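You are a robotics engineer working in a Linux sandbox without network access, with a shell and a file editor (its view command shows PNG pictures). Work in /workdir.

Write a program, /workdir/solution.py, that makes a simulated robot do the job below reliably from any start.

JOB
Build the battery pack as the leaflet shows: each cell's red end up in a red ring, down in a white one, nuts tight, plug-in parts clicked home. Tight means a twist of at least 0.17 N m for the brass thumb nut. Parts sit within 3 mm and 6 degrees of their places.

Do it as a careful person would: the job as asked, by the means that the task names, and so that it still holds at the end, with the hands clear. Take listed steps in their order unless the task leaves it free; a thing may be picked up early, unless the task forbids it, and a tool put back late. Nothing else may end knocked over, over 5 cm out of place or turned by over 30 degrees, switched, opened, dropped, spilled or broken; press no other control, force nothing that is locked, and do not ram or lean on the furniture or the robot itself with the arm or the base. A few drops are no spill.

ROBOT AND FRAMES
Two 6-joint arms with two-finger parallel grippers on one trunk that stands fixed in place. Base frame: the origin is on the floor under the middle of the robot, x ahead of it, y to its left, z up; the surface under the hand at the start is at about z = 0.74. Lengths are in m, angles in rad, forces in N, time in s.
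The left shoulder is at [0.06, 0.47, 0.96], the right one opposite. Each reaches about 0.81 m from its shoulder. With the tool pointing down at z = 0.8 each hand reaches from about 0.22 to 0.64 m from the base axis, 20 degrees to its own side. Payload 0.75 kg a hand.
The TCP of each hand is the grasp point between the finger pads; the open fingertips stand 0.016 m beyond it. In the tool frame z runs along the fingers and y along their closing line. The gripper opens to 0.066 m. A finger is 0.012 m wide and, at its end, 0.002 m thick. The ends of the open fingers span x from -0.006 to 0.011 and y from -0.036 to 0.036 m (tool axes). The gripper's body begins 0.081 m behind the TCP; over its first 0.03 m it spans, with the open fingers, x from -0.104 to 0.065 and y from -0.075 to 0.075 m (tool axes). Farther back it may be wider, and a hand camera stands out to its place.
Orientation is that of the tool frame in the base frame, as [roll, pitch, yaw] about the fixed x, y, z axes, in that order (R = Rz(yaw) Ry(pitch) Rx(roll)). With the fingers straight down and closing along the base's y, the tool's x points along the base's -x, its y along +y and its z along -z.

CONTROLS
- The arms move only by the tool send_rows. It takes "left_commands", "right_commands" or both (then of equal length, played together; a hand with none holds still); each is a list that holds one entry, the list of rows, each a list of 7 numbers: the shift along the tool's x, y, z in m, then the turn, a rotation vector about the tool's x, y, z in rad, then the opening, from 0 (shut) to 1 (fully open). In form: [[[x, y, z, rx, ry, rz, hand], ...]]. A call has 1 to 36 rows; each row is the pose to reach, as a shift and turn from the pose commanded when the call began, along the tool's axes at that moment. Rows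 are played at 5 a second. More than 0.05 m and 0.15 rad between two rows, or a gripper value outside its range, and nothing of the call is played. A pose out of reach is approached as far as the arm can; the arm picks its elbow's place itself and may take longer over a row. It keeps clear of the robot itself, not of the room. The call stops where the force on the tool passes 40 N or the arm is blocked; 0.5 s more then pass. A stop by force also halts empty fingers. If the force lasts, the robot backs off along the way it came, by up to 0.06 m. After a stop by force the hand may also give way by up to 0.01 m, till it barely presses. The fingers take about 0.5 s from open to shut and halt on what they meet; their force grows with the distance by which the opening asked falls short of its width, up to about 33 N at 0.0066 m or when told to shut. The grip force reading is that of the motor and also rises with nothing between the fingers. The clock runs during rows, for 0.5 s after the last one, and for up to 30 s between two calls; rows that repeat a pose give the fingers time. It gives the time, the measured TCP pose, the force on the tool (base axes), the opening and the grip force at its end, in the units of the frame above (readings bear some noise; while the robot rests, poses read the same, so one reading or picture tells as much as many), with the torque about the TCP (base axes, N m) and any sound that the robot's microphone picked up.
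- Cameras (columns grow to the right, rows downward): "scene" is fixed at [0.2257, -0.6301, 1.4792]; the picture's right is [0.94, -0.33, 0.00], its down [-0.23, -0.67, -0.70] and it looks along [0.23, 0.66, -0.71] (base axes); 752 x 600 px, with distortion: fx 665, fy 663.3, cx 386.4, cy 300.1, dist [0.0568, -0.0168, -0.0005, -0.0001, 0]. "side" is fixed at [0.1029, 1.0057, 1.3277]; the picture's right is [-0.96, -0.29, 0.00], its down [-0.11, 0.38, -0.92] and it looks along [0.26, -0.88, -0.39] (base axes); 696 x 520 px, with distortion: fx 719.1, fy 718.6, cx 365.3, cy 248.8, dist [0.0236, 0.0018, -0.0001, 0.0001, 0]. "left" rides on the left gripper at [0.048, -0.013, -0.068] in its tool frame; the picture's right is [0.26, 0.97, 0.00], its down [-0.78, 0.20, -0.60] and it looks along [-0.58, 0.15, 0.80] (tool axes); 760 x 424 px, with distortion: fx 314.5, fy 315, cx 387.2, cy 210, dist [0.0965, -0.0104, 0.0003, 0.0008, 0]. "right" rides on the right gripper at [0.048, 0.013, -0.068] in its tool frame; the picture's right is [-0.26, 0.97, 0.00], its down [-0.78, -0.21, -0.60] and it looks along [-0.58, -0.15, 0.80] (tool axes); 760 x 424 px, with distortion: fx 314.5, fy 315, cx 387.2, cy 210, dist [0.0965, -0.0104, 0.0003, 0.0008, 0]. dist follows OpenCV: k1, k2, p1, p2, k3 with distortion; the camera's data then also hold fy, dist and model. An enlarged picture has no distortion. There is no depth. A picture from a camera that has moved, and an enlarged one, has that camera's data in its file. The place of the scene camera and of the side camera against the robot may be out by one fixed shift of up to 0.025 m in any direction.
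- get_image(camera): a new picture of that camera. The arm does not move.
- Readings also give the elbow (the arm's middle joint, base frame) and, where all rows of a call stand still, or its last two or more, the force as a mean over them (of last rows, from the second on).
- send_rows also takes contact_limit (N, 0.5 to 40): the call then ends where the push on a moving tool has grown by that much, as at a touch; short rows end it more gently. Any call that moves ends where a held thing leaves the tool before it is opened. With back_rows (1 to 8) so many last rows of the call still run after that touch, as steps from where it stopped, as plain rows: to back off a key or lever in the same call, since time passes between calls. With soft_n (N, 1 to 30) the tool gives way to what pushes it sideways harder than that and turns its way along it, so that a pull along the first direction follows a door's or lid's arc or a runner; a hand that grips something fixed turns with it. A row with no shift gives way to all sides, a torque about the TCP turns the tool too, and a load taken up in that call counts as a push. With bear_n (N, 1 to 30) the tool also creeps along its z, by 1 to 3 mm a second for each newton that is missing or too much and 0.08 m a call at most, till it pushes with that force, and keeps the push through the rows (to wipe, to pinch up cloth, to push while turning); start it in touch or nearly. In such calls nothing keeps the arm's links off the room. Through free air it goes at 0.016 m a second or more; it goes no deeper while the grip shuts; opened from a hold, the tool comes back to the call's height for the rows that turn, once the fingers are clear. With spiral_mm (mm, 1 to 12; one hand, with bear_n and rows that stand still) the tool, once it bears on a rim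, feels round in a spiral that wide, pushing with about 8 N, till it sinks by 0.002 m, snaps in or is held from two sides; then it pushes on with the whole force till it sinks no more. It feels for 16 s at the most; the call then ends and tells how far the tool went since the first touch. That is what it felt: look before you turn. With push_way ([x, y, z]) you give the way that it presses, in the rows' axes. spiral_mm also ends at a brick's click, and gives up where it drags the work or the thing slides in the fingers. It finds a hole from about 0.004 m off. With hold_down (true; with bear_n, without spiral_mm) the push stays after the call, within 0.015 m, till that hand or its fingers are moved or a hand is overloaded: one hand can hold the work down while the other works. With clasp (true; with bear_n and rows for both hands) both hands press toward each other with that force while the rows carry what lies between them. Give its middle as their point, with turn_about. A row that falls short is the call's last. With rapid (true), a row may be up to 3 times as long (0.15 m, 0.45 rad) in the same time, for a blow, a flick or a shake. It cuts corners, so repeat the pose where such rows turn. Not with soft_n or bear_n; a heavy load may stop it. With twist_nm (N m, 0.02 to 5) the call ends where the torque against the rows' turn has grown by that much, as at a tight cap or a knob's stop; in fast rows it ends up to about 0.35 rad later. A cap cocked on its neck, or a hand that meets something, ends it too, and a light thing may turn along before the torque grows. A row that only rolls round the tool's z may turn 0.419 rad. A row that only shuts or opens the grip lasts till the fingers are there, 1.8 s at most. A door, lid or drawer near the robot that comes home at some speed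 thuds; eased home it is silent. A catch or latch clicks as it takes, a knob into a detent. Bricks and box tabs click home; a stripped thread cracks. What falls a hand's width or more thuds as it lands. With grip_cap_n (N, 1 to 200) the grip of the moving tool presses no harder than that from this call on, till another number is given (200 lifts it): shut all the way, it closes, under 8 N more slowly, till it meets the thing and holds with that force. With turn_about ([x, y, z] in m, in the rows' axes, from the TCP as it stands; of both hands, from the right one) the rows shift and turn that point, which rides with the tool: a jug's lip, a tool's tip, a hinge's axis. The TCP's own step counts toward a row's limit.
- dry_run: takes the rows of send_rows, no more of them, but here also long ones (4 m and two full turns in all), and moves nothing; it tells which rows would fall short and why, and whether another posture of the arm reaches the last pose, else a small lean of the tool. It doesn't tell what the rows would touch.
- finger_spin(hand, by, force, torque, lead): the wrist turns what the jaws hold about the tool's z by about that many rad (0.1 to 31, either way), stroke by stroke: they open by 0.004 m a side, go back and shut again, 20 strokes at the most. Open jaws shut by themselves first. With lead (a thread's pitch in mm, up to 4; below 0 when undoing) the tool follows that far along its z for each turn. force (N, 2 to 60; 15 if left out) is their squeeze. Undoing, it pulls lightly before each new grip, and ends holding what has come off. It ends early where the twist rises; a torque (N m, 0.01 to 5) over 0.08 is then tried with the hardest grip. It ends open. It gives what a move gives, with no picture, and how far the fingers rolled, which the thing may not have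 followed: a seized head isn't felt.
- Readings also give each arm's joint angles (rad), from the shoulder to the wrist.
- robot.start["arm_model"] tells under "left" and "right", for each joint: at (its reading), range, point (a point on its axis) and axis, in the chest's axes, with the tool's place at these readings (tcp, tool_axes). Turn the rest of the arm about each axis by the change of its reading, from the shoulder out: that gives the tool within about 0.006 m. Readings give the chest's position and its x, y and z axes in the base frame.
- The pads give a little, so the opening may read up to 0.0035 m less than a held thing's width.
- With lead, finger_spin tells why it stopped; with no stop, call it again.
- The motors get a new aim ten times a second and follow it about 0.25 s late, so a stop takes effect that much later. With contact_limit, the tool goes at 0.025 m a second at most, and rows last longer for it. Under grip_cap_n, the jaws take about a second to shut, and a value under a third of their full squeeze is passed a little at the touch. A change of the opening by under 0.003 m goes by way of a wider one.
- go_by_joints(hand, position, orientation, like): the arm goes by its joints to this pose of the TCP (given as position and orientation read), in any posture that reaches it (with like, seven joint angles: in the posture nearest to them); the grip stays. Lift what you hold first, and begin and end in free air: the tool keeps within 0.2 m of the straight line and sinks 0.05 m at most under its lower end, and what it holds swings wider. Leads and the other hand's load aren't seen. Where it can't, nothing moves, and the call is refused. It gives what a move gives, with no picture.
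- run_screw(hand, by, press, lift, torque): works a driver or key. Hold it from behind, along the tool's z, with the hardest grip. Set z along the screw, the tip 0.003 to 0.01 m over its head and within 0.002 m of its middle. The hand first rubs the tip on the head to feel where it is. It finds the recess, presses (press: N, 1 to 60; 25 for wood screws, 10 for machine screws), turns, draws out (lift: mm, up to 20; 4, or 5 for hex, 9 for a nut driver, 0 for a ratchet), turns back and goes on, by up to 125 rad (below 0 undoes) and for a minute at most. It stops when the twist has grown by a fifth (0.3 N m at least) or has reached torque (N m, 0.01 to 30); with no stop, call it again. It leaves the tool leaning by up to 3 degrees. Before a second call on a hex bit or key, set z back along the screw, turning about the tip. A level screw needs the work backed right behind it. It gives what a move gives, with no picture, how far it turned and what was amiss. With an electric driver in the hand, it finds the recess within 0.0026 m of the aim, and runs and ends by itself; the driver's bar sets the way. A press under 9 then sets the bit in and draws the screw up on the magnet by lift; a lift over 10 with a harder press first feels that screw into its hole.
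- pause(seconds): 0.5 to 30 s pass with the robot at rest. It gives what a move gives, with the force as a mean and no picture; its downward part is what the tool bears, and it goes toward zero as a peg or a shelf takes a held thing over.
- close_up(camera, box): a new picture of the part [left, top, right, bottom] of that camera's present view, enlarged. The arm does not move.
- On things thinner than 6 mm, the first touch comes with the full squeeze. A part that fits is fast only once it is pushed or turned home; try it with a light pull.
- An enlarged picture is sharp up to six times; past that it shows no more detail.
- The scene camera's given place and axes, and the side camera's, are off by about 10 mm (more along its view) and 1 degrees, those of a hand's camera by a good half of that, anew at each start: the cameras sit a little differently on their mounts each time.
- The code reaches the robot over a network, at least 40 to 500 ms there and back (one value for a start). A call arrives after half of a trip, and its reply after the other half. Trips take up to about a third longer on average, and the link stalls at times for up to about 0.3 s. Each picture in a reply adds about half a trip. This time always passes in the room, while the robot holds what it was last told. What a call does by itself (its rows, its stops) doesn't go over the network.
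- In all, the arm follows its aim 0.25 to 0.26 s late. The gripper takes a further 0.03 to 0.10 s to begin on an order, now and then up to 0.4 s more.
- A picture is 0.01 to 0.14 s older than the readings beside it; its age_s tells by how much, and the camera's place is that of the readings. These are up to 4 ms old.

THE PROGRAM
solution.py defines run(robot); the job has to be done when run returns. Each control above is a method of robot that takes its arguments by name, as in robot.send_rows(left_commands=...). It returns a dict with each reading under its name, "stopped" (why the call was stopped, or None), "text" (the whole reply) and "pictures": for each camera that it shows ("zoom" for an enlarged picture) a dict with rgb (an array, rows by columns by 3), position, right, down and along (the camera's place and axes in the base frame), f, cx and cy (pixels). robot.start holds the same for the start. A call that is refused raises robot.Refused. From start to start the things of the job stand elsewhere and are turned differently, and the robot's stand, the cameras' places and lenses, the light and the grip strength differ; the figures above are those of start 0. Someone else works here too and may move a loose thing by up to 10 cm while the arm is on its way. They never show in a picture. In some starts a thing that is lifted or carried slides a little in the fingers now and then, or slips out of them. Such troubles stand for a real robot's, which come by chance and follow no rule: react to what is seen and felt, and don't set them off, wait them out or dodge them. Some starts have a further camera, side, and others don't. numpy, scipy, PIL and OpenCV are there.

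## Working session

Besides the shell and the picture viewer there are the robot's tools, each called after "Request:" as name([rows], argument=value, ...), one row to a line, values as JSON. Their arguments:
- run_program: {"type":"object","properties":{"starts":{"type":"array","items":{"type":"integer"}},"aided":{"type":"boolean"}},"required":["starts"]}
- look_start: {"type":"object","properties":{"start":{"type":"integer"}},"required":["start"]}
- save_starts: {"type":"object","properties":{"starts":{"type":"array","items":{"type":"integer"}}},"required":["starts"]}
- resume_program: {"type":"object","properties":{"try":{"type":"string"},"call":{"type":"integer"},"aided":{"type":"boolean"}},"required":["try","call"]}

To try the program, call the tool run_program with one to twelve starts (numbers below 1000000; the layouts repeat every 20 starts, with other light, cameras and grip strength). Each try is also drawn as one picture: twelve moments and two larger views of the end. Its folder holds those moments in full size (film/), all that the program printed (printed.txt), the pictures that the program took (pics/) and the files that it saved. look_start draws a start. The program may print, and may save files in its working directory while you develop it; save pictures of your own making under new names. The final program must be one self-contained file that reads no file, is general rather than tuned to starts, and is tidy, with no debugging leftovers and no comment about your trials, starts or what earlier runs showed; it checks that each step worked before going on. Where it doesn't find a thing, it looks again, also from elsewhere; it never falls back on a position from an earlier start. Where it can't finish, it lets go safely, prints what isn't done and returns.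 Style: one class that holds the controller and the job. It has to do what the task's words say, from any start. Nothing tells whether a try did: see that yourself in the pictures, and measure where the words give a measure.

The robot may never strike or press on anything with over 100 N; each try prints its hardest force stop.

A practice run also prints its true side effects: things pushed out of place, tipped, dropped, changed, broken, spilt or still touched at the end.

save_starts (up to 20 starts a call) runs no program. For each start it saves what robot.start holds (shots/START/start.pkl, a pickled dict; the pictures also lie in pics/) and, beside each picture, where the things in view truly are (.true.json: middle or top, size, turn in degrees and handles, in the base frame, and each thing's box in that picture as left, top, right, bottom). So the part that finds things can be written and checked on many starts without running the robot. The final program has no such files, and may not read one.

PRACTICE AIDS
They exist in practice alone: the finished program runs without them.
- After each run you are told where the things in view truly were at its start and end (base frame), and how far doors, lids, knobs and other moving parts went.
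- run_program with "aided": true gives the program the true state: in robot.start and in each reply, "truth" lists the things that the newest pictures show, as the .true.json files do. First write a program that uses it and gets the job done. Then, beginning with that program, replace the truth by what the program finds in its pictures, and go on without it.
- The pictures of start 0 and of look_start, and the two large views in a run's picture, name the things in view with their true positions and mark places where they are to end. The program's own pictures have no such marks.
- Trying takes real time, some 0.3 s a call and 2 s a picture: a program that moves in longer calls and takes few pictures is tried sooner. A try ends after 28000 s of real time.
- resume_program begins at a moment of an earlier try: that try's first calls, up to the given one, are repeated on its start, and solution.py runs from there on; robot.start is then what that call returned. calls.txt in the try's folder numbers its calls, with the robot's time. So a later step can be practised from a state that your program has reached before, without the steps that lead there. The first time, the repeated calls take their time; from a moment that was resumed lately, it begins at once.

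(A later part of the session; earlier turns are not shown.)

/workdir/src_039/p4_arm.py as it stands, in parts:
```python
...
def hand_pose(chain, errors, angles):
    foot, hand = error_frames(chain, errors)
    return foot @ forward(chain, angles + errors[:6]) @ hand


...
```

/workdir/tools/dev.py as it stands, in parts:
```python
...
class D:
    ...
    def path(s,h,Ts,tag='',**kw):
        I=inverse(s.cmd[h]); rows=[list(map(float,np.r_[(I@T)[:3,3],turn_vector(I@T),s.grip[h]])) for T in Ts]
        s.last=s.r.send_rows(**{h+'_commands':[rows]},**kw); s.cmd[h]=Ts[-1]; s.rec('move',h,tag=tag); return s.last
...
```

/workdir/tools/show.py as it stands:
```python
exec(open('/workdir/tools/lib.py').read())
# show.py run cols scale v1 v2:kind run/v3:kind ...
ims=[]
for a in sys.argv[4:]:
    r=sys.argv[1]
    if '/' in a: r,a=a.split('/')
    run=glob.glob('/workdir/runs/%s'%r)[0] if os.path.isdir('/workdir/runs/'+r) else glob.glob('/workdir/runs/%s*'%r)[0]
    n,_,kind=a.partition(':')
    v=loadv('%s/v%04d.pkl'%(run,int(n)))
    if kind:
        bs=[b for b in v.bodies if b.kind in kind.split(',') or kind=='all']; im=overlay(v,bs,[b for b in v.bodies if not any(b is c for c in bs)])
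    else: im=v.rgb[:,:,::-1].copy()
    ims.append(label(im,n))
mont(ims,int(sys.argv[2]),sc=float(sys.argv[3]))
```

View /workdir/v/m.png

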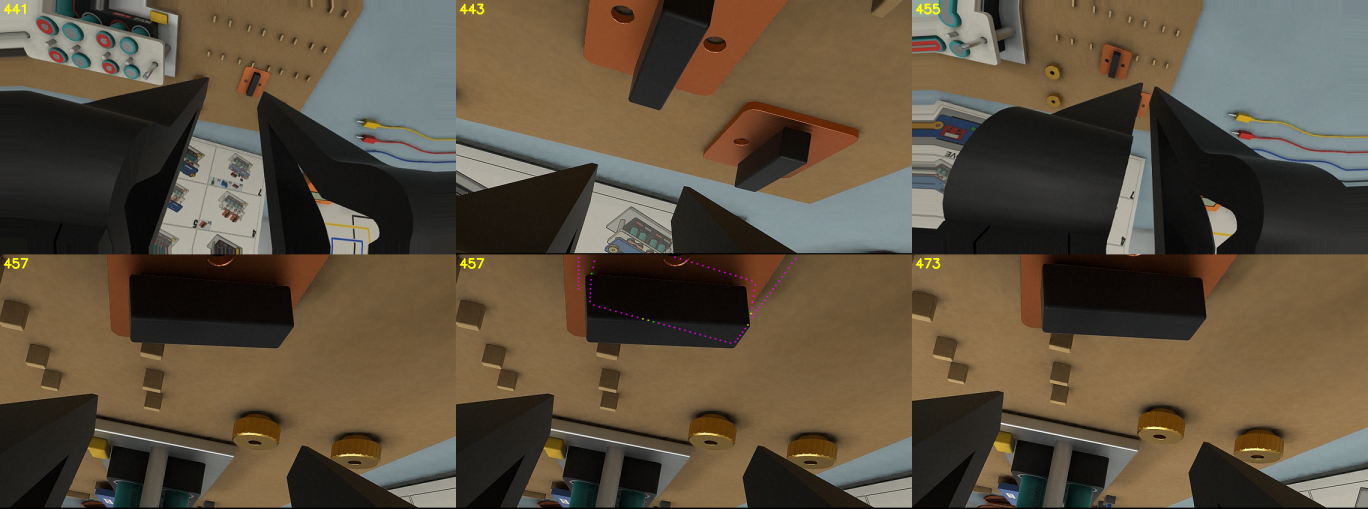

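```bash
cd /workdir; for r in runs/032* runs/038* runs/039*; do echo "$r: $(grep TROUBLE $r/log.txt | cut -d' ' -f1,5- | cut -c1-48 | tr '\n' ';')"; done; grep -h "heard" runs/039*/log.txt | sed 's/.*heard/heard/' | cut -c1-100 | sort | uniq -c | sort -rn | head
```

```text
runs/032_start20: 312 cell slipped from the fingers;443 plate slipped from the fingers;770 nut slipped from the fingers;1063 fuse is not seen in the fingers;1088 fuse is not seen in the fingers;1097 fuse is not seen in the fingers;1129 fuse is not seen in the fingers;1143 fuse is not seen in the fingers;
runs/032_start21: 497 pack is not where it was;739 pack is not where it was;758 pack is not where it was;760 right hand was held up (stopped in row 3 (ri;784 pack is not where it was;786 right hand was held up (stopped in row 3 (ri;792 1 steps farther than a row can; nothing move;793 1 steps farther than a row can; nothing move;794 1 steps farther than a row can; nothing move;795 1 steps farther than a row can; nothing move;796 1 steps farther than a row can; nothing move;
runs/032_start22: 724 pack is not where it was;734 pack is not where it was;745 pack is not where it was;755 pack is not where it was;764 pack is not where it was;
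runs/032_start23: 59 cell is not seen in the left hand;156 cell is not seen in the left hand;443 plate slipped from the fingers;476 plate is not where it was;581 right hand was held up (stopped in row 5 (ri;621 nut slipped from the fingers;860 pack is not where it was;878 pack is not where it was;896 pack is not where it was;916 pack is not found;
runs/032_start25: 73 cell is not seen in the left hand;718 pack is not where it was;737 pack is not found;756 pack is not found;775 pack is not found;794 pack is not found;
runs/032_start26: 449 plate is not where it was;710 pack is not where it was;729 pack is not found;748 pack is not found;767 pack is not found;786 pack is not found;
runs/032_start27: 475 pack is not where it was;485 plate is not seen in the fingers;493 plate is not seen in the fingers;500 plate is not seen in the fingers;541 pack is not where it was;566 nut is not where it was;574 nut is not where it was;582 nut is not where it was;590 nut is not where it was;598 nut is not where it was;
runs/032_start28: 561 cover does not go in;635 cover does not go in;877 pack is not where it was;889 pack is not where it was;907 pack is not where it was;925 pack is not where it was;944 pack is not where it was;
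runs/032_start29: 278 cell slipped from the fingers;594 cover does not go in;671 cover does not go in;674 cover slipped from the fingers;685 cover is out of reach;689 cover is out of reach;
runs/032_start30: 189 cell is not seen in the left hand;198 cell is not seen in the left hand;207 cell is not seen in the left hand;216 cell is not seen in the left hand;225 cell is not seen in the left hand;
runs/032_start31: 672 pack is not where it was;696 pack is not where it was;720 pack is not where it was;744 pack is not where it was;768 pack is not where it was;
runs/032_start32: 471 pack is not where it was;725 pack is not where it was;746 nut is not seen on its stud;754 nut is not seen on its stud;762 nut is not seen on its stud;770 nut is not seen on its stud;
runs/038_start40: 540 nut is not where it was;554 nut is out of reach;558 nut is out of reach;562 nut is out of reach;566 nut is out of reach;
runs/038_start41: 
runs/039_start42: 475 plate is not where it was;1047 fingers did not get round the fuse;1055 fuse is not where it was;1080 fuse is not where it was;1136 fuse is not where it was;1161 fuse is not where it was;
runs/039_start43: 480 fingers missed the plate;487 plate is not where it was;
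runs/039_start44: 
runs/039_start45: 
runs/039_start46: 444 plate is not where it was;522 plate is not seen in its seat;538 fingers missed the plate;551 fingers missed the plate;564 fingers missed the plate;578 fingers missed the plate;
runs/039_start47: 175 cell slipped from the fingers;360 cell slipped from the fingers;508 plate is not where it was;549 plate slipped from the fingers;637 nut slipped from the fingers;
runs/039_start48: 435 plate is not where it was;449 plate slipped from the fingers;457 plate is not where it was;465 plate is not where it was;473 plate is not where it was;
runs/039_start49: 902 nut does not go down;
runs/039_start50: 
runs/039_start51: 494 plate is not where it was;
runs/039_start52: 
runs/039_start53: 202 cell slipped from the fingers;555 nut is not where it was;
     48 heard: snap', 'stopped in row 2 (right hand): it sank and bears again, or is held from two sides; th
      2 heard: snap']
```

```bash
cd /workdir; for r in runs/039*; do echo "$r"; awk '/SEAT board/{f=1} f' $r/log.txt | grep -B1 "entry\|felt\|pressed\|SEAT" | grep -v "^--\|CHECK\|REPLY" | awk '/step/{s=$0; next} /entry/{print "   " s; next} {print "   " $0}' | sed 's/  */ /g' | cut -c1-200 | grep -v " fit \| grip "; done | cut -d' ' -f3- | sed "s/\['chest.*axes[^']*', //" | head -150
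```

```text
runs/039_start42
t2488 SEAT board [34. 8. 21.] 1.0
t2523 step right 7.86 [ 2.3 0.9 15.2 -4.2 6. -1.1] [14.2, 14.2, -0.3]
t2530 felt [ 9.3 4.2 -1.4] 'stopped in row 2 (right hand): it sank and bears ag
t2534 pressed -4.1
t2541 SEAT fuse [-36.2 8. 10.3] 1.0
t2568 SEAT fuse [-36.2 8. 10.3] 1.0
t2627 seen fuse [ 566. -206.4 749.8] -74 [np.float64(0.41)]
t2627 SEAT fuse [-36.2 8. 10.3] 1.0
t2738 seen fuse [ 566.3 -205.5 749.7] 108 [np.float64(0.42)]
t2738 SEAT fuse [-36.2 8. 10.3] 1.0
t2802 seen fuse [ 566.3 -206.7 749.8] -75 [np.float64(0.46)]
t2802 SEAT fuse [-36.2 8. 10.3] 1.0
runs/039_start43
t2178 SEAT board [34. 8. 21.] 1.0
t2206 step right 2.0 [0.2 0.9 0.9 0.2 0.2 0.2] [3.4, 1.0, 2.9]
t2213 felt [ 1.3 1.8 -0.5] 'heard: snap', 'stopped in row 2 (right hand): it sank and bears again, or is held fr
t2217 SEAT fuse [-36.2 8. 10.3] 1.0
t2246 step right 2.0 [ 0.6 -0.1 0.4 0.5 -0.5 -0.2] [2.0, -0.1, 4.8]
t2250 felt [1.1 1.7 1.6] 'heard: snap', 'stopped in row 2 (right hand): it sank and bears again, or is held from
t2254 SEAT probe [ 0. -14. -16.] 1.0
t2294 step right 2.0 [-0.5 -1.1 -1. -0.2 0. 0. ] [-2.8, -3.8, 1.2]
t2298 felt [ 2.1 0.4 -3. ] 'heard: snap', 'stopped in row 2 (right hand): it sank and bears again, or is held from two 
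runs/039_start44
t2164 SEAT board [34. 8. 21.] 1.0
t2193 step right 2.0 [-0.4 -0.4 0.9 -0.2 0.2 0.1] [2.3, 1.6, 3.4]
t2197 felt [ 0.9 0.5 -0.7] 'heard: snap', 'stopped in row 2 (right hand): it sank and bears again, or is held from two 
t2201 SEAT fuse [-36.2 8. 10.3] 1.0
t2232 step right 4.97 [-0.6 -1.2 0.5 0.4 0.2 0. ] [-2.4, -2.3, 4.3]
t2236 felt [-0.2 1.3 1.1] 'heard: snap', 'stopped in row 2 (right hand): it sank and bears again, or is held fro
t2240 SEAT probe [ 0. -14. -16.] 1.0
t2281 step right 2.11 [-0.4 1.3 -2. 0.3 -0.2 0.1] [1.9, 2.0, 2.7]
t2286 felt [0. 2.6 1.4] 'heard: snap', 'stopped in row 2 (right hand): it sank and bears again, or is held from 
runs/039_start45
t2030 SEAT board [34. 8. 21.] 1.0
t2063 step right 2.06 [-0.6 1.7 0.6 0.3 -0.2 0. ] [1.0, 1.4, 3.2]
t2069 felt [ 1.3 -0.2 -0.5] 'heard: snap', 'stopped in row 2 (right hand): it sank and bears again, or is held from two 
t2074 SEAT fuse [-36.2 8. 10.3] 1.0
t2114 step right 2.0 [ 0.2 0.7 1. 0.4 -0.1 -0. ] [-0.2, -0.4, 4.1]
t2120 felt [0.9 0.9 0.7] 'heard: snap', 'stopped in row 2 (right hand): it sank and bears again, or is held from 
t2124 SEAT probe [ 0. -14. -16.] 1.0
t2172 step right 2.0 [-0.1 -0.2 0.3 0.2 0.2 0.1] [-1.1, -1.5, 1.7]
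t2177 felt [0.3 1. 1.3] 'heard: snap', 'stopped in row 2 (right hand): it sank and bears again, or is held from two side
runs/039_start46
runs/039_start47
t2249 SEAT board [34. 8. 21.] 1.0
t2280 step right 3.3 [-0.4 -0.1 -0.1 -0.3 0.2 -0.1] [-8.2, -9.2, 0.8]
t2287 felt [ 1.1 0.1 -0.4] 'heard: snap', 'stopped in row 2 (right hand): it sank and bears again, or is held fr
t2291 SEAT fuse [-36.2 8. 10.3] 1.0
t2333 step right 2.0 [-0.1 1.5 0.9 0.7 -0.7 -0.2] [0.5, -1.2, 5.8]
t2339 felt [0.4 2.6 2.3] 'heard: snap', 'stopped in row 2 (right hand): it sank and bears again, or is held from two si
t2343 SEAT probe [ 0. -14. -16.] 1.0
t2394 step right 2.0 [-0.4 -0.6 -2.2 -0.7 1.1 0.3] [4.0, 1.3, 3.1]
t2398 felt [-0.1 1.3 5.9] 'stopped in row 2 (right hand): it sank and bears again, o
t2402 pressed 2.22
runs/039_start48
runs/039_start49
t2393 SEAT board [34. 8. 21.] 1.0
t2424 step right 2.5 [ 0.1 -0.4 0.8 0. -0.3 -0. ] [2.9, 2.7, 3.4]
t2429 felt [ 1.8 0.5 -0. ] 'heard: snap', 'stopped in row 2 (right hand): it sank and bears again, or is held from two 
t2433 SEAT fuse [-36.2 8. 10.3] 1.0
t2473 step right 2.0 [-0.4 0.4 0.7 0.5 -0.3 -0.2] [-0.9, 0.3, 4.8]
t2477 felt [0. 0.5 1.1] 'heard: snap', 'stopped in row 2 (right hand): it sank and bears again, or is held from two sid
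t2482 SEAT probe [ 0. -14. -16.] 1.0
t2531 step right 2.0 [-0.2 -0.6 0.1 -0. 0.3 0.3] [-7.7, -5.7, 0.5]
t2538 felt [-0.2 1.5 1. ] 'heard: snap', 'stopped in row 2 (right hand): it sank and bears again, or is held from two s
runs/039_start50
t2174 SEAT board [34. 8. 21.] 1.0
t2207 step right 2.5 [-0. -1.1 -0.1 0. 0.1 -0.1] [-9.9, -5.1, 2.7]
t2212 felt [0.8 1. 0.3] 'heard: snap', 'stopped in row 2 (right hand): it sank and bears again, or is held from two sid
t2216 SEAT fuse [-36.2 8. 10.3] 1.0
t2248 step right 2.74 [ 0.2 -0.9 0.5 0. -0. 0.1] [-1.0, -1.3, 2.1]
t2252 felt [1. 1.3 0.3] 'heard: snap', 'stopped in row 2 (right hand): it sank and bears again, or is held from two sid
t2257 SEAT probe [ 0. -14. -16.] 1.0
t2300 step right 2.0 [ 0.2 -0.2 -0.8 -0.1 0.3 0.3] [3.2, 2.3, 2.5]
t2304 felt [0.9 1.3 0.4] 'heard: snap', 'stopped in row 2 (right hand): it sank and bears again, or is held from two si
runs/039_start51
t2107 SEAT board [34. 8. 21.] 1.0
t2139 step right 2.0 [ 0.6 0.2 -1.7 -1.7 1.6 0. ] [9.5, 7.7, 7.2]
t2143 felt [ 0.7 0.1 -0.1] 'heard: snap', 'stopped in row 2 (right hand): it sank and bears again, or is held fro
t2147 SEAT fuse [-36.2 8. 10.3] 1.0
t2182 step right 3.53 [ 0.9 -1.6 0.9 -0.1 -0.2 -0.3] [4.7, 1.7, 2.4]
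t2200 felt [ 6.7 9.6 -1.4] ['the right tool went since the first touch: [0.0015, 0.01, -0.0028]', 'chest position: [-0.0, -0.0001, 0.96]', 'chest axes: [[1.0, 0.0, 0.0001], [0.0, 1.0, 0.0], [-0.
t2203 pressed -1.5
t2210 SEAT probe [ 0. -14. -16.] 1.0
t2256 step right 2.0 [-0.8 1.1 -1.6 -0.4 0.5 0.3] [1.6, 1.4, 4.0]
t2261 felt [-0.6 1.9 1.3] 'heard: snap', 'stopped in row 2 (right hand): it sank and bears again, or is held fro
runs/039_start52
t2252 SEAT board [34. 8. 21.] 1.0
t2283 step right 5.44 [ 2.8 1.2 -0.8 3.3 -12.2 -0.6] [2.6, 3.8, 8.2]
t2288 felt [ 4.7 0.6 -0. ] 'stopped in row 2 (right hand): it sank and bears again, or 
t2292 pressed 0.4
t2298 SEAT fuse [-36.2 8. 10.3] 1.0
t2336 step right 2.0 [ 0.8 -0.2 1.5 0. 0.2 0.1] [0.2, -0.2, 3.3]
t2341 felt [1.3 1. 1. ] 'heard: snap', 'stopped in row 2 (right hand): it sank and bears again, or is held from two sides; the
t2346 SEAT probe [ 0. -14. -16.] 1.0
t2396 step right 2.0 [ 0.7 -0.1 0.6 0.2 -0. 0.1] [2.9, 2.7, 3.2]
t2400 felt [1.5 1.1 1.6] 'heard: snap', 'stopped in row 2 (right hand): it sank and bears again, or is held from two sides; th
runs/039_start53
t2052 SEAT board [34. 8. 21.] 1.0
t2079 step right 2.7 [ 0.8 -1.2 0.4 0.7 -0.5 -0.2] [0.1, -0.7, 3.3]
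t2084 felt [ 0.5 1.5 -1.9] 'heard: snap', 'stopped in row 2 (right hand): it sank and bears again, or is held from two 
t2088 SEAT fuse [-36.2 8. 10.3] 1.0
t2116 step right 3.19 [ 0.5 -0.9 -0.8 0. 0.1 0.2] [-11.2, -8.2, 2.2]
t2120 felt [0.6 0.6 1. ] 'heard: snap', 'stopped in row 2 (right hand): it sank and bears again, or is held from two sides; th
t2124 SEAT probe [ 0. -14. -16.] 1.0
t2167 step right 3.44 [-0.3 -0.7 0.5 0.1 0.3 0.2] [2.7, 2.8, 2.5]
t2171 felt [0.5 1.2 0.7] 'heard: snap', 'stopped in row 2 (right hand): it sank and bears again, or is held from two si
```

```bash
cd /workdir; cat > tools/t.py <<'E'
exec(open('/workdir/tools/lib.py').read())
for run in sorted(glob.glob('/workdir/runs/03[2-9]*')):
    if not os.path.exists(run+'/trace.pkl'): continue
    L=open(run+'/log.txt').read().split('\n')
    ns=[(int(l.split()[0]),l.split()[4]) for l in L if 'slipped' in l and 'TROUBLE' in l]
    if not ns: continue
    tr=pickle.load(open(run+'/trace.pkl','rb')); d=pickle.load(open(run+'/cp_end.pkl','rb'))
    for n,k in ns:
        prev=[t for t in tr if t['n']<n][-1]
        arm=d[prev['side']]
        g=[l for l in L if 'gripped' in l and int(l.split()[0])<=n][-1]
        rep=[l[:200] for l in L if 'REPLY' in l and l.split()[0]==str(n)]
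        print(run[-10:],n,k,prev['n'],prev['side'],hand_pose(arm.chain,arm.errors,prev['end'])[:3,3]/MM,g,rep)
E
python3 tools/t.py; ls runs/039_start47; sed -n 1,60p runs/039_start47/printed.txt | cut -c1-300
```

```text
32_start20 312 cell 310 left [372.6  247.01 748.64] 311 t668 gripped cell 17.0 ["312 t670 REPLY send_rows stopped in row 8 (left hand): the held thing left the tool; the commanded pose is now the measured one | ['stopped in row 8 (left hand): the held thing left the tool; the comm"]
32_start20 443 plate 441 left [576.16 143.99 752.88] 442 t936 gripped plate 10.0 []
32_start20 770 nut 768 right [388.65  -2.16 749.8 ] 769 t1714 gripped nut 22.5 ["770 t1717 REPLY send_rows stopped in row 8 (right hand): the held thing left the tool; the commanded pose is now the measured one | ['stopped in row 8 (right hand): the held thing left the tool; the c"]
32_start23 443 plate 441 left [574.28 150.63 753.01] 442 t812 gripped plate 10.1 []
32_start23 621 nut 619 left [553.49  88.31 750.8 ] 620 t1141 gripped nut 22.7 ["621 t1144 REPLY send_rows stopped in row 8 (left hand): the held thing left the tool; the commanded pose is now the measured one | ['stops so far: 1, the hardest at 40 N', 'stopped in row 8 (left hand"]
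32_start29 278 cell 276 left [477.02 195.73 752.82] 277 t492 gripped cell 17.0 ["278 t495 REPLY send_rows stopped in row 8 (left hand): the held thing left the tool; the commanded pose is now the measured one | ['stopped in row 8 (left hand): the held thing left the tool; the comm"]
32_start29 674 cover 673 right [514.13 -39.73 915.84] 521 t915 gripped cover 58.3 ["674 t1141 REPLY send_rows stopped in row 11 (right hand): the held thing left the tool; the commanded pose is now the measured one | ['stopped in row 11 (right hand): the held thing left the tool; the"]
39_start47 175 cell 173 left [371.58 160.   750.45] 174 t357 gripped cell 17.0 ["175 t360 REPLY send_rows stopped in row 9 (left hand): the held thing left the tool; the commanded pose is now the measured one | ['stopped in row 9 (left hand): the held thing left the tool; the comm"]
39_start47 360 cell 358 left [369.87 256.46 751.63] 359 t728 gripped cell 17.0 ["360 t730 REPLY send_rows stopped in row 9 (left hand): the held thing left the tool; the commanded pose is now the measured one | ['stopped in row 9 (left hand): the held thing left the tool; the comm"]
39_start47 549 plate 547 left [582.53 237.79 752.79] 548 t1098 gripped plate 41.0 ["549 t1102 REPLY send_rows stopped in row 9 (left hand): the held thing left the tool; the commanded pose is now the measured one | ['stopped in row 9 (left hand): the held thing left the tool; the com"]
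39_start47 637 nut 635 left [555.34  91.86 750.04] 636 t1269 gripped nut 22.7 ["637 t1272 REPLY send_rows stopped in row 9 (left hand): the held thing left the tool; the commanded pose is now the measured one | ['stopped in row 9 (left hand): the held thing left the tool; the com"]
39_start48 449 plate 447 left [517.89 178.11 755.03] 448 t994 gripped plate 10.2 []
39_start53 202 cell 200 left [456.92 154.62 752.9 ] 201 t359 gripped cell 17.2 ["202 t361 REPLY send_rows stopped in row 8 (left hand): the held thing left the tool; the commanded pose is now the measured one | ['stopped in row 8 (left hand): the held thing left the tool; the comm"]
all.py
calls.txt
cp_down.pkl
cp_end.pkl
cp_prepared.pkl
cp_seat0.pkl
cp_seat1.pkl
cp_seat10.pkl
cp_seat11.pkl
cp_seat12.pkl
cp_seat13.pkl
cp_seat14.pkl
cp_seat15.pkl
cp_seat16.pkl
cp_seat2.pkl
cp_seat3.pkl
cp_seat4.pkl
cp_seat5.pkl
cp_seat6.pkl
cp_seat7.pkl
cp_seat8.pkl
cp_seat9.pkl
cp_tight.pkl
film
film.png
fits.pkl
log.txt
pics
printed.txt
solution.py
src
trace.pkl
v0007.pkl
v0009.pkl
v0011.pkl
v0013.pkl
v0015.pkl
v0017.pkl
v0019.pkl
v0021.pkl
v0023.pkl
v0025.pkl
v0027.pkl
v0029.pkl
v0032.pkl
v0034.pkl
v0036.pkl
v0038.pkl
v0040.pkl
v0042.pkl
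v0044.pkl
v0046.pkl
v0049.pkl
v0051.pkl
v0053.pkl
v0055.pkl
v0057.pkl
v0059.pkl
v0061.pkl
v0064.pkl
v0067.pkl
v0069.pkl
v0079.pkl
v0088.pkl
v0092.pkl
v0107.pkl
v0110.pkl
v0112.pkl
v0119.pkl
v0129.pkl
v0139.pkl
v0148.pkl
v0152.pkl
v0165.pkl
v0167.pkl
v0170.pkl
v0180.pkl
v0182.pkl
v0184.pkl
v0186.pkl
v0188.pkl
v0199.pkl
v0208.pkl
v0212.pkl
v0226.pkl
v0229.pkl
v0231.pkl
v0241.pkl
v0250.pkl
v0254.pkl
v0267.pkl
v0269.pkl
v0271.pkl
v0282.pkl
v0291.pkl
v0295.pkl
v0309.pkl
v0312.pkl
v0314.pkl
v0325.pkl
v0334.pkl
v0338.pkl
v0351.pkl
v0353.pkl
v0355.pkl
v0366.pkl
v0368.pkl
v0370.pkl
v0372.pkl
v0374.pkl
v0383.pkl
v0392.pkl
v0396.pkl
v0411.pkl
v0413.pkl
v0415.pkl
v0426.pkl
v0435.pkl
v0440.pkl
v0454.pkl
v0456.pkl
v0465.pkl
v0468.pkl
v0487.pkl
v0490.pkl
v0498.pkl
v0508.pkl
v0513.pkl
v0516.pkl
v0518.pkl
v0526.pkl
v0529.pkl
v0540.pkl
v0542.pkl
v0555.pkl
v0557.pkl
v0559.pkl
v0561.pkl
v0563.pkl
v0565.pkl
v0567.pkl
v0569.pkl
v0571.pkl
v0573.pkl
v0575.pkl
v0584.pkl
v0588.pkl
v0599.pkl
v0601.pkl
v0610.pkl
v0615.pkl
v0628.pkl
v0631.pkl
v0642.pkl
v0644.pkl
v0647.pkl
v0650.pkl
v0652.pkl
v0659.pkl
v0664.pkl
v0671.pkl
v0676.pkl
v0683.pkl
v0694.pkl
v0701.pkl
v0704.pkl
v0710.pkl
v0716.pkl
v0721.pkl
v0726.pkl
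v0731.pkl
v0736.pkl
v0741.pkl
v0746.pkl
v0751.pkl
v0756.pkl
v0761.pkl
v0766.pkl
v0771.pkl
v0776.pkl
v0781.pkl
v0786.pkl
v0791.pkl
v0796.pkl
v0801.pkl
v0806.pkl
v0811.pkl
v0816.pkl
v0821.pkl
v0826.pkl
v0830.pkl
v0835.pkl
v0838.pkl
v0843.pkl
v0848.pkl
v0853.pkl
v0858.pkl
v0863.pkl
v0868.pkl
v0873.pkl
v0878.pkl
v0881.pkl
v0886.pkl
v0891.pkl
v0896.pkl
v0901.pkl
v0906.pkl
v0911.pkl
v0914.pkl
v0917.pkl
v0922.pkl
v0927.pkl
v0932.pkl
v0937.pkl
v0942.pkl
v0947.pkl
v0950.pkl
v0955.pkl
v0960.pkl
v0965.pkl
v0970.pkl
v0978.pkl
v0983.pkl
v0988.pkl
v0993.pkl
v0998.pkl
v1006.pkl
v1011.pkl
v1019.pkl
v1024.pkl
v1027.pkl
v1033.pkl
v1043.pkl
v1046.pkl
v1054.pkl
v1063.pkl
v1064.pkl
v1069.pkl
v1070.pkl
v1081.pkl
v1090.pkl
v1091.pkl
v1096.pkl
v1097.pkl
The pack is built.
```

```bash
cd /workdir; awk '$1>=700 && $1<=1000' runs/039_start49/log.txt | grep "REGRIP\|TROUBLE\|tighten\|CHECK\|TIGHT" | awk '/REGRIP/{printf "%s:%s ", $1,$5; next} {print "\n" $0}' | cut -c1-600; echo; awk '$1>=880 && $1<=902' runs/039_start49/log.txt | grep "STROKE\|REGRIP" | cut -c1-220
```

```text
701:1.75 706:1.45 711:1.12 716:0.83 721:0.68 
722 t1438 tighten right 0.75 15.0 -253.18
730:7.33 733:7.46 738:7.12 741:7.28 746:6.73 751:6.62 756:6.28 761:6.04 764:6.02 769:5.71 774:5.67 779:5.37 784:4.96 789:4.77 794:3.47 799:3.13 804:3.87 807:4.01 812:3.71 817:3.52 822:3.36 827:3.04 832:2.82 837:2.45 842:2.45 847:2.09 852:1.91 857:1.68 862:1.31 867:1.2 872:1.39 877:1.23 882:1.3 887:1.29 892:1.3 897:1.22 902:1.21 
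902 t1910 TROUBLE the nut does not go down

908 t1926 tighten right 0.84 9.0 -255.92
917:0.94 922:1.39 927:1.03 932:1.11 937:1.08 942:0.77 947:0.91 
948 t2036 CHECKPOINT down time 2035.7 real 4047 cpu 209

948 t2036 tighten right 0.84 9.0 -256.14
956:0.91 959:1.31 962:0.92 967:0.46 972:0.9 977:0.88 982:1.07 
985 t2142 TIGHT True

986 t2144 tighten left 0.26 33.0 -1.21
995:0.13 998:0.19 

882 t1859 REGRIP height 1.3 miss [-0.  -0.6 -0.5] holder [505.2 -54.5] -90.45 sag [ -0.5 -12.2 -17.1  -0.4   4.   -1.3]
884 t1866 STROKE [  2.8   0.3  -2.   -0.3  -0.2 -89.4] [-10.3, -10.1, 0.6] [0.3, 0.01, 0.22] 31.9 {} None
887 t1872 REGRIP height 1.29 miss [ 0.1  0.8 -0.3] holder [505.  -54.8] -90.43 sag [ -0.5 -13.1 -15.7   0.3   3.2  -2. ]
889 t1879 STROKE [  2.8   1.   -1.7  -0.2  -0.2 -88.9] [-10.2, -9.8, -0.1] [0.31, -0.04, 0.23] 31.8 {} None
892 t1885 REGRIP height 1.3 miss [ 1.2 -0.1 -0.4] holder [505.5 -54.9] -90.34 sag [ -1.4 -12.2 -16.7   1.9   4.8  -3.7]
894 t1892 STROKE [  2.1   0.1  -1.7  -0.5  -0.1 -89.2] [-10.1, -9.1, -0.7] [0.3, -0.01, 0.23] 32.3 {} None
897 t1898 REGRIP height 1.22 miss [ 0.2  0.4 -0.8] holder [505.3 -54.8] -90.39 sag [ -1.  -11.8 -18.1   1.    6.4   0.4]
899 t1904 STROKE [  2.7   0.2  -1.6  -0.5  -0.2 -89.3] [-10.0, -9.0, -0.2] [0.27, -0.05, 0.21] 31.9 {} None
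902 t1910 REGRIP height 1.21 miss [ 0.7 -0.2  0.1] holder [505.7 -55. ] -90.31 sag [ -1.5 -11.6 -17.5   2.1   5.    0.6]
```

```bash
cd /workdir; sed -n 150,260p src/p3*; sed -n 1,80p src/p4*
```

```text
    An edge counts if the colour changes as expected or, on an outline, from the part's paint to any other."""
    offsets = np.arange(-reach - 3.5, reach + 3.6, 0.5)
    line = edges.pixels[:, None] + offsets[:, None] * edges.normals[:, None]
    aside = edges.normals[:, None, ::-1] * (1, -1)
    profile = sum(sample(view.colour, line + k * aside) for k in (-1.2, 0, 1.2)) / 3
    dimness = (edges.light[:, None] + 10) / ((profile[:, 7:-3, 0] + profile[:, 3:-7, 0]) / 2 + 10)
    slope = (profile[:, 7:-3] - profile[:, 3:-7]) * np.median(dimness, axis=1).clip(1, 2.2)[:, None, None]
    offsets, size, steepness = offsets[5:-5], length(edges.change), length(slope)
    along = np.einsum("nsc,nc->ns", slope, edges.change / size[:, None])
    unlike = unlikeness(profile, edges.inner[:, None])
    before, after = unlike[:, :-10], unlike[:, 10:]
    grey = abs(edges.outward) * (length(edges.inner[:, 1:]) < 15)
    outline = (edges.outward[:, None] * (after - before) / 0.2 + 0.6 * grey[:, None]).clip(0, 1) * (np.minimum(before, after) < 0.3)
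    score = np.maximum(along - 0.5 * np.sqrt(np.maximum(steepness ** 2 - along ** 2, 0)), 0.8 * outline * steepness)
    peak = np.zeros(score.shape, bool)
    peak[:, 1:-1] = (steepness[:, 1:-1] >= steepness[:, :-2]) & (steepness[:, 1:-1] > steepness[:, 2:])
    merit = np.minimum(score, 0.5 * size[:, None]) * np.exp(-0.5 * (offsets / reach) ** 2) * peak
    best, row = merit[:, 1:-1].argmax(1) + 1, np.arange(len(size))
    before, at, after = (steepness[row, best + k] for k in (-1, 0, 1))
    shift = offsets[best] + 0.25 * (before - after) / np.minimum(before - 2 * at + after, -1e-6)
    plain = np.clip((score[row, best] - 3 - 0.04 * size) / (5 + 0.08 * size), 0, 1) * peak[row, best]
    return np.where(plain > 0, shift, 0), plain * in_sight(view, edges.pixels + shift[:, None] * edges.normals)


def pixel_rates(view, points, normals, pivot):
    """How fast the points move along the normals in the picture for each number of a motion."""
    local = place(inverse(view.pose), points)
    scaled = normals * view.focal / local[:, 2:]
    rate = np.c_[scaled, -(scaled * local[:, :2]).sum(1) / local[:, 2]] @ view.pose[:3, :3].T
    return np.c_[rate, np.cross(points - pivot, rate)]


def shifted(bodies, change):
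    return [Record(model=body.model, pose=change @ body.pose) for body in bodies]


def slope_field(view, shrink, reach, paint):
    """The slopes, across and down a shrunken picture, of its colour and of its unlikeness to a paint."""
    small = cv2.resize(view.colour, None, fx=1 / shrink, fy=1 / shrink, interpolation=cv2.INTER_AREA)
    small = np.dstack([small, np.float32(unlikeness(small, paint).clip(0.15, 0.55))])
    slopes = np.dstack([cv2.Sobel(small, -1, 1, 0), cv2.Sobel(small, -1, 0, 1)]) / 4
    return np.pad(slopes, [(reach + 2, reach + 2)] * 2 + [(0, 0)])


def best_shift(edges, reach, slopes, shrink, paint):
    """The shift of the picture, up to reach pixels, that lays most expected edges on real ones."""
    size = length(edges.change)[:, None]
    ways = np.zeros((len(size), 4, 2))
    ways[:, :3, 0] = edges.change / size / (10 + 0.2 * size)
    ways[:, 3, 1] = 4 * edges.outward * (unlikeness(edges.inner, paint) < 0.05)
    weights = np.concatenate([ways * edges.normals[:, k, None, None] for k in (0, 1)], axis=1).astype(np.float32)
    origins = np.round((edges.pixels + 0.5) / shrink - 0.5).astype(int) + 1
    every, width = max(1, len(weights) // 250), 2 * reach + 1
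    votes = np.zeros((width, width), np.float32)
    for (x, y), weight in zip(origins[::every], weights[::every]):
        both = slopes[y:y + width, x:x + width] @ weight
        votes += np.clip(np.maximum(both[..., 0], both[..., 1] - 0.1), -0.3, 1)
    y, x = np.unravel_index(votes.argmax(), votes.shape)
    return np.array([x - reach, y - reach]) * shrink, votes.max() / (len(weights[::every]) + 10)


def search(view, bodies, others, pivot, doubt):
    """A rough motion that brings the bodies onto their picture; doubt is a distance and a rotation vector."""
    eye = view.pose[:3, 3]
    scale = view.focal[0] / max((pivot - eye) @ view.pose[:3, 2], 0.03)
    shrink = int(np.clip(round(0.9 * MM * scale), 2, 6))
    reach = int(np.clip(doubt[0] * scale / shrink, 3, 45))
    paint = OPPONENT @ COLOURS[bodies[0].model.solids[0].paint]
    slopes = slope_field(view, shrink, reach, paint)
    radius = max(length(body.pose[:3, 3] - pivot) + body.model.radius for body in bodies)
    turns = int(min(length(doubt[1]) * radius / (3 * MM) + 0.5, 4))
    depths = int(min(doubt[0] * radius / length(pivot - eye) / (3 * MM) + 0.5, 2))
    best, change = (-np.inf, None), np.eye(4)
    for share in np.arange(-turns, turns + 1) / (turns + 0.5):
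        for depth in np.arange(-depths, depths + 1) * doubt[0] / (depths + 0.5):
            trial = motion(np.r_[depth * unit(pivot - eye), share * doubt[1]], pivot)
            edges = expected_edges(view, shifted(bodies, trial), others)
            if len(edges.points) >= 12:
                shift, score = best_shift(edges, reach, slopes, shrink, paint)
                if score > best[0]:
                    middle = edges.pixels.mean(0)
                    before, after = unit(rays(view, [middle, middle + shift]))
                    way = (after - before) * length(edges.points.mean(0) - eye)
                    best, change = (score, None), frame(way) @ trial
    return change


def align(view, bodies, others, pivot, spread, doubt=None):
    """Fit the bodies, as one rigid group, to a picture.

    spread is the covariance of the motion (about the pivot) that is thought possible. The result holds
    the motion, its covariance, and the number and the share of the expected edges that were met."""
    change = np.eye(4) if doubt is None else search(view, bodies, others, pivot, doubt)
    belief = np.linalg.inv(spread)
    scale = view.focal[0] / max((pivot - view.pose[:3, 3]) @ view.pose[:3, 2], 0.03)
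    wide = float(np.clip(2.5 * MM * scale, 4, 16))
    for reach in (wide, wide, 0.7 * wide, 0.7 * wide, 0.5 * wide, max(2.5, 0.3 * wide), max(2.5, 0.3 * wide)):
        edges = expected_edges(view, shifted(bodies, change), others)
        if len(edges.points) < 12:
            return Record(change=np.eye(4), spread=spread, share=0.0, count=0)
        shift, plain = find_edges(view, edges, round(reach))
        centre = place(change, pivot)
        rates, so_far = pixel_rates(view, edges.points, edges.normals, centre), steps(change, pivot)
        trust, weights = 1 / (0.25 * (1 + plain.sum() / 25)), plain / (1 + (shift / reach) ** 2)
        for _ in range(6):
            information = trust * rates.T @ (rates * weights[:, None])
            step = np.linalg.solve(information + belief, trust * rates.T @ (weights * shift) - belief @ so_far)
            weights = plain / (1 + ((rates @ step - shift) / (0.3 * reach)) ** 2) ** 2
        change = motion(step, centre) @ change
    met = plain * (np.abs(rates @ step - shift) < max(1.0, 0.5 * MM * scale))
    return Record(change=change, spread=np.linalg.inv(information + belief), share=met.mean(), count=met.sum())
# ---------------------------------------------------------------------------- arms and hands
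# An arm's six angles are the waist's bearing, the dips of shoulder and elbow, the forearm's roll, the
# wrist's dip and its roll. A hand's frame has the tool's axes and lies midway between the fingertips.

FLANGE = np.array([[0, 0, 1], [0, 1, 0], [-1, 0, 0]], float)
TIPS = frame(MM * np.array([3, 0, 16]))
SPAN = 66 * MM
PAD = 5 * MM
ERROR_SIZES = np.r_[DEG * np.array([2, 2, 2, 3, 3, 5]), [8 * MM] * 3, [1.5 * DEG] * 3, [2 * MM] * 3, [0.6 * DEG] * 3]


def pointing(position, yaw, tilt):
    """A hand that points down, leans towards the bearing yaw and closes across that bearing."""
    return frame(position, turn(yaw * EZ) @ turn((np.pi - tilt) * EY))


def cell_hold(tilt):
    """The hand's pose, in the frame of a standing cell, that holds it by its upper end."""
    return pointing(23 * MM * EZ, 0, tilt) @ frame(PAD * EZ)


def make_chain(description, chest):
    """An arm's shoulder, link lengths and joint limits, from the robot's description of it."""
    at, limits, points, axes = (np.array(description[key], float)[[0, 1, 3, 4, 5, 6]]
                                for key in ("at", "range", "point", "axis"))
    tool = frame(description["tcp"], squared(description["tool_axes"]))
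    chain = Record(shoulder=place(chest, points[1]), limits=None,
                   links=length(np.diff([points[1], points[2], points[4], tool[:3, 3]], axis=0)))
    angles = joint_angles(chain, chest @ tool)
    signs = np.sign([axis @ turn_vector(forward(chain, angles + nudge) @ inverse(forward(chain, angles)))
                     for axis, nudge in zip(axes @ chest[:3, :3].T, 0.01 * np.eye(6))])
    chain.limits = np.sort(angles + signs * (limits.T - at), axis=0)
    return chain


def forward(chain, angles):
    upper = turn(angles[0] * EZ) @ turn(angles[1] * EY)
    fore = upper @ turn(angles[2] * EY)
    hand = fore @ turn(angles[3] * EX) @ turn(angles[4] * EY) @ turn(angles[5] * EX)
    return frame(chain.shoulder + chain.links @ [upper[:, 0], fore[:, 0], hand[:, 0]], hand @ FLANGE)


def joint_angles(chain, tool):
    """The angles, elbow up, that bring the tool to this pose or as near as the stretched arm gets."""
    upper, fore, hand = chain.links
    wrist = tool[:3, 3] - hand * tool[:3, 2] - chain.shoulder
    bend = np.arccos(np.clip((wrist @ wrist - upper ** 2 - fore ** 2) / (2 * upper * fore), -1, 1))
    dip = np.arctan2(-wrist[2], length(wrist[:2])) - np.arctan2(fore * np.sin(bend), upper + fore * np.cos(bend))
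    rest = (turn(bearing(wrist) * EZ) @ turn((dip + bend) * EY)).T @ tool[:3, :3] @ FLANGE.T
    return np.array([bearing(wrist), dip, bend, np.arctan2(rest[1, 0], -rest[2, 0]),
                     np.arccos(np.clip(rest[0, 0], -1, 1)), np.arctan2(rest[0, 1], rest[0, 2])])


def ease(chain, angles):
    """How far (rad) the angles keep from the joints' limits, a stretched elbow and a straight wrist."""
    return min((angles - chain.limits[0]).min(), (chain.limits[1] - angles).min(),
               angles[2] - 0.3, angles[4] - 0.35, 1.9 - abs(angles[3]))


def error_frames(chain, errors):
    """The displacements of an arm's foot and of its hand that are part of its eighteen errors."""
    return motion(errors[6:12], chain.shoulder), motion(errors[12:], np.zeros(3)) @ TIPS


def hand_pose(chain, errors, angles):
    foot, hand = error_frames(chain, errors)
    return foot @ forward(chain, angles + errors[:6]) @ hand


def hand_angles(chain, errors, pose):
    foot, hand = error_frames(chain, errors)
    return joint_angles(chain, inverse(foot) @ pose @ inverse(hand)) - errors[:6]


def box_points(low, high, spacing):
    """Points on the faces of a box."""
    grid = np.stack(np.meshgrid(*(np.linspace(a, b, 2 + int((b - a) / spacing)) for a, b in zip(low, high))), -1)
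    grid = grid.reshape(-1, 3)
    return grid[((grid == low) | (grid == high)).any(1)]
```

```bash
cd /workdir; A=""; for s in 43 44 45 47 50 53; do n=$(awk '/SEAT grid/{f=1} f&&/ pack /{print $4; exit}' runs/039_start$s/log.txt | tr -d v); A="$A 039_start$s/$((10#$n))"; done; echo $A; python3 tools/show.py 039_start43 3 0.6 $A && echo ok
```

```text
039_start43/425 039_start44/408 039_start45/413 039_start47/465 039_start50/412 039_start53/432
ok
```

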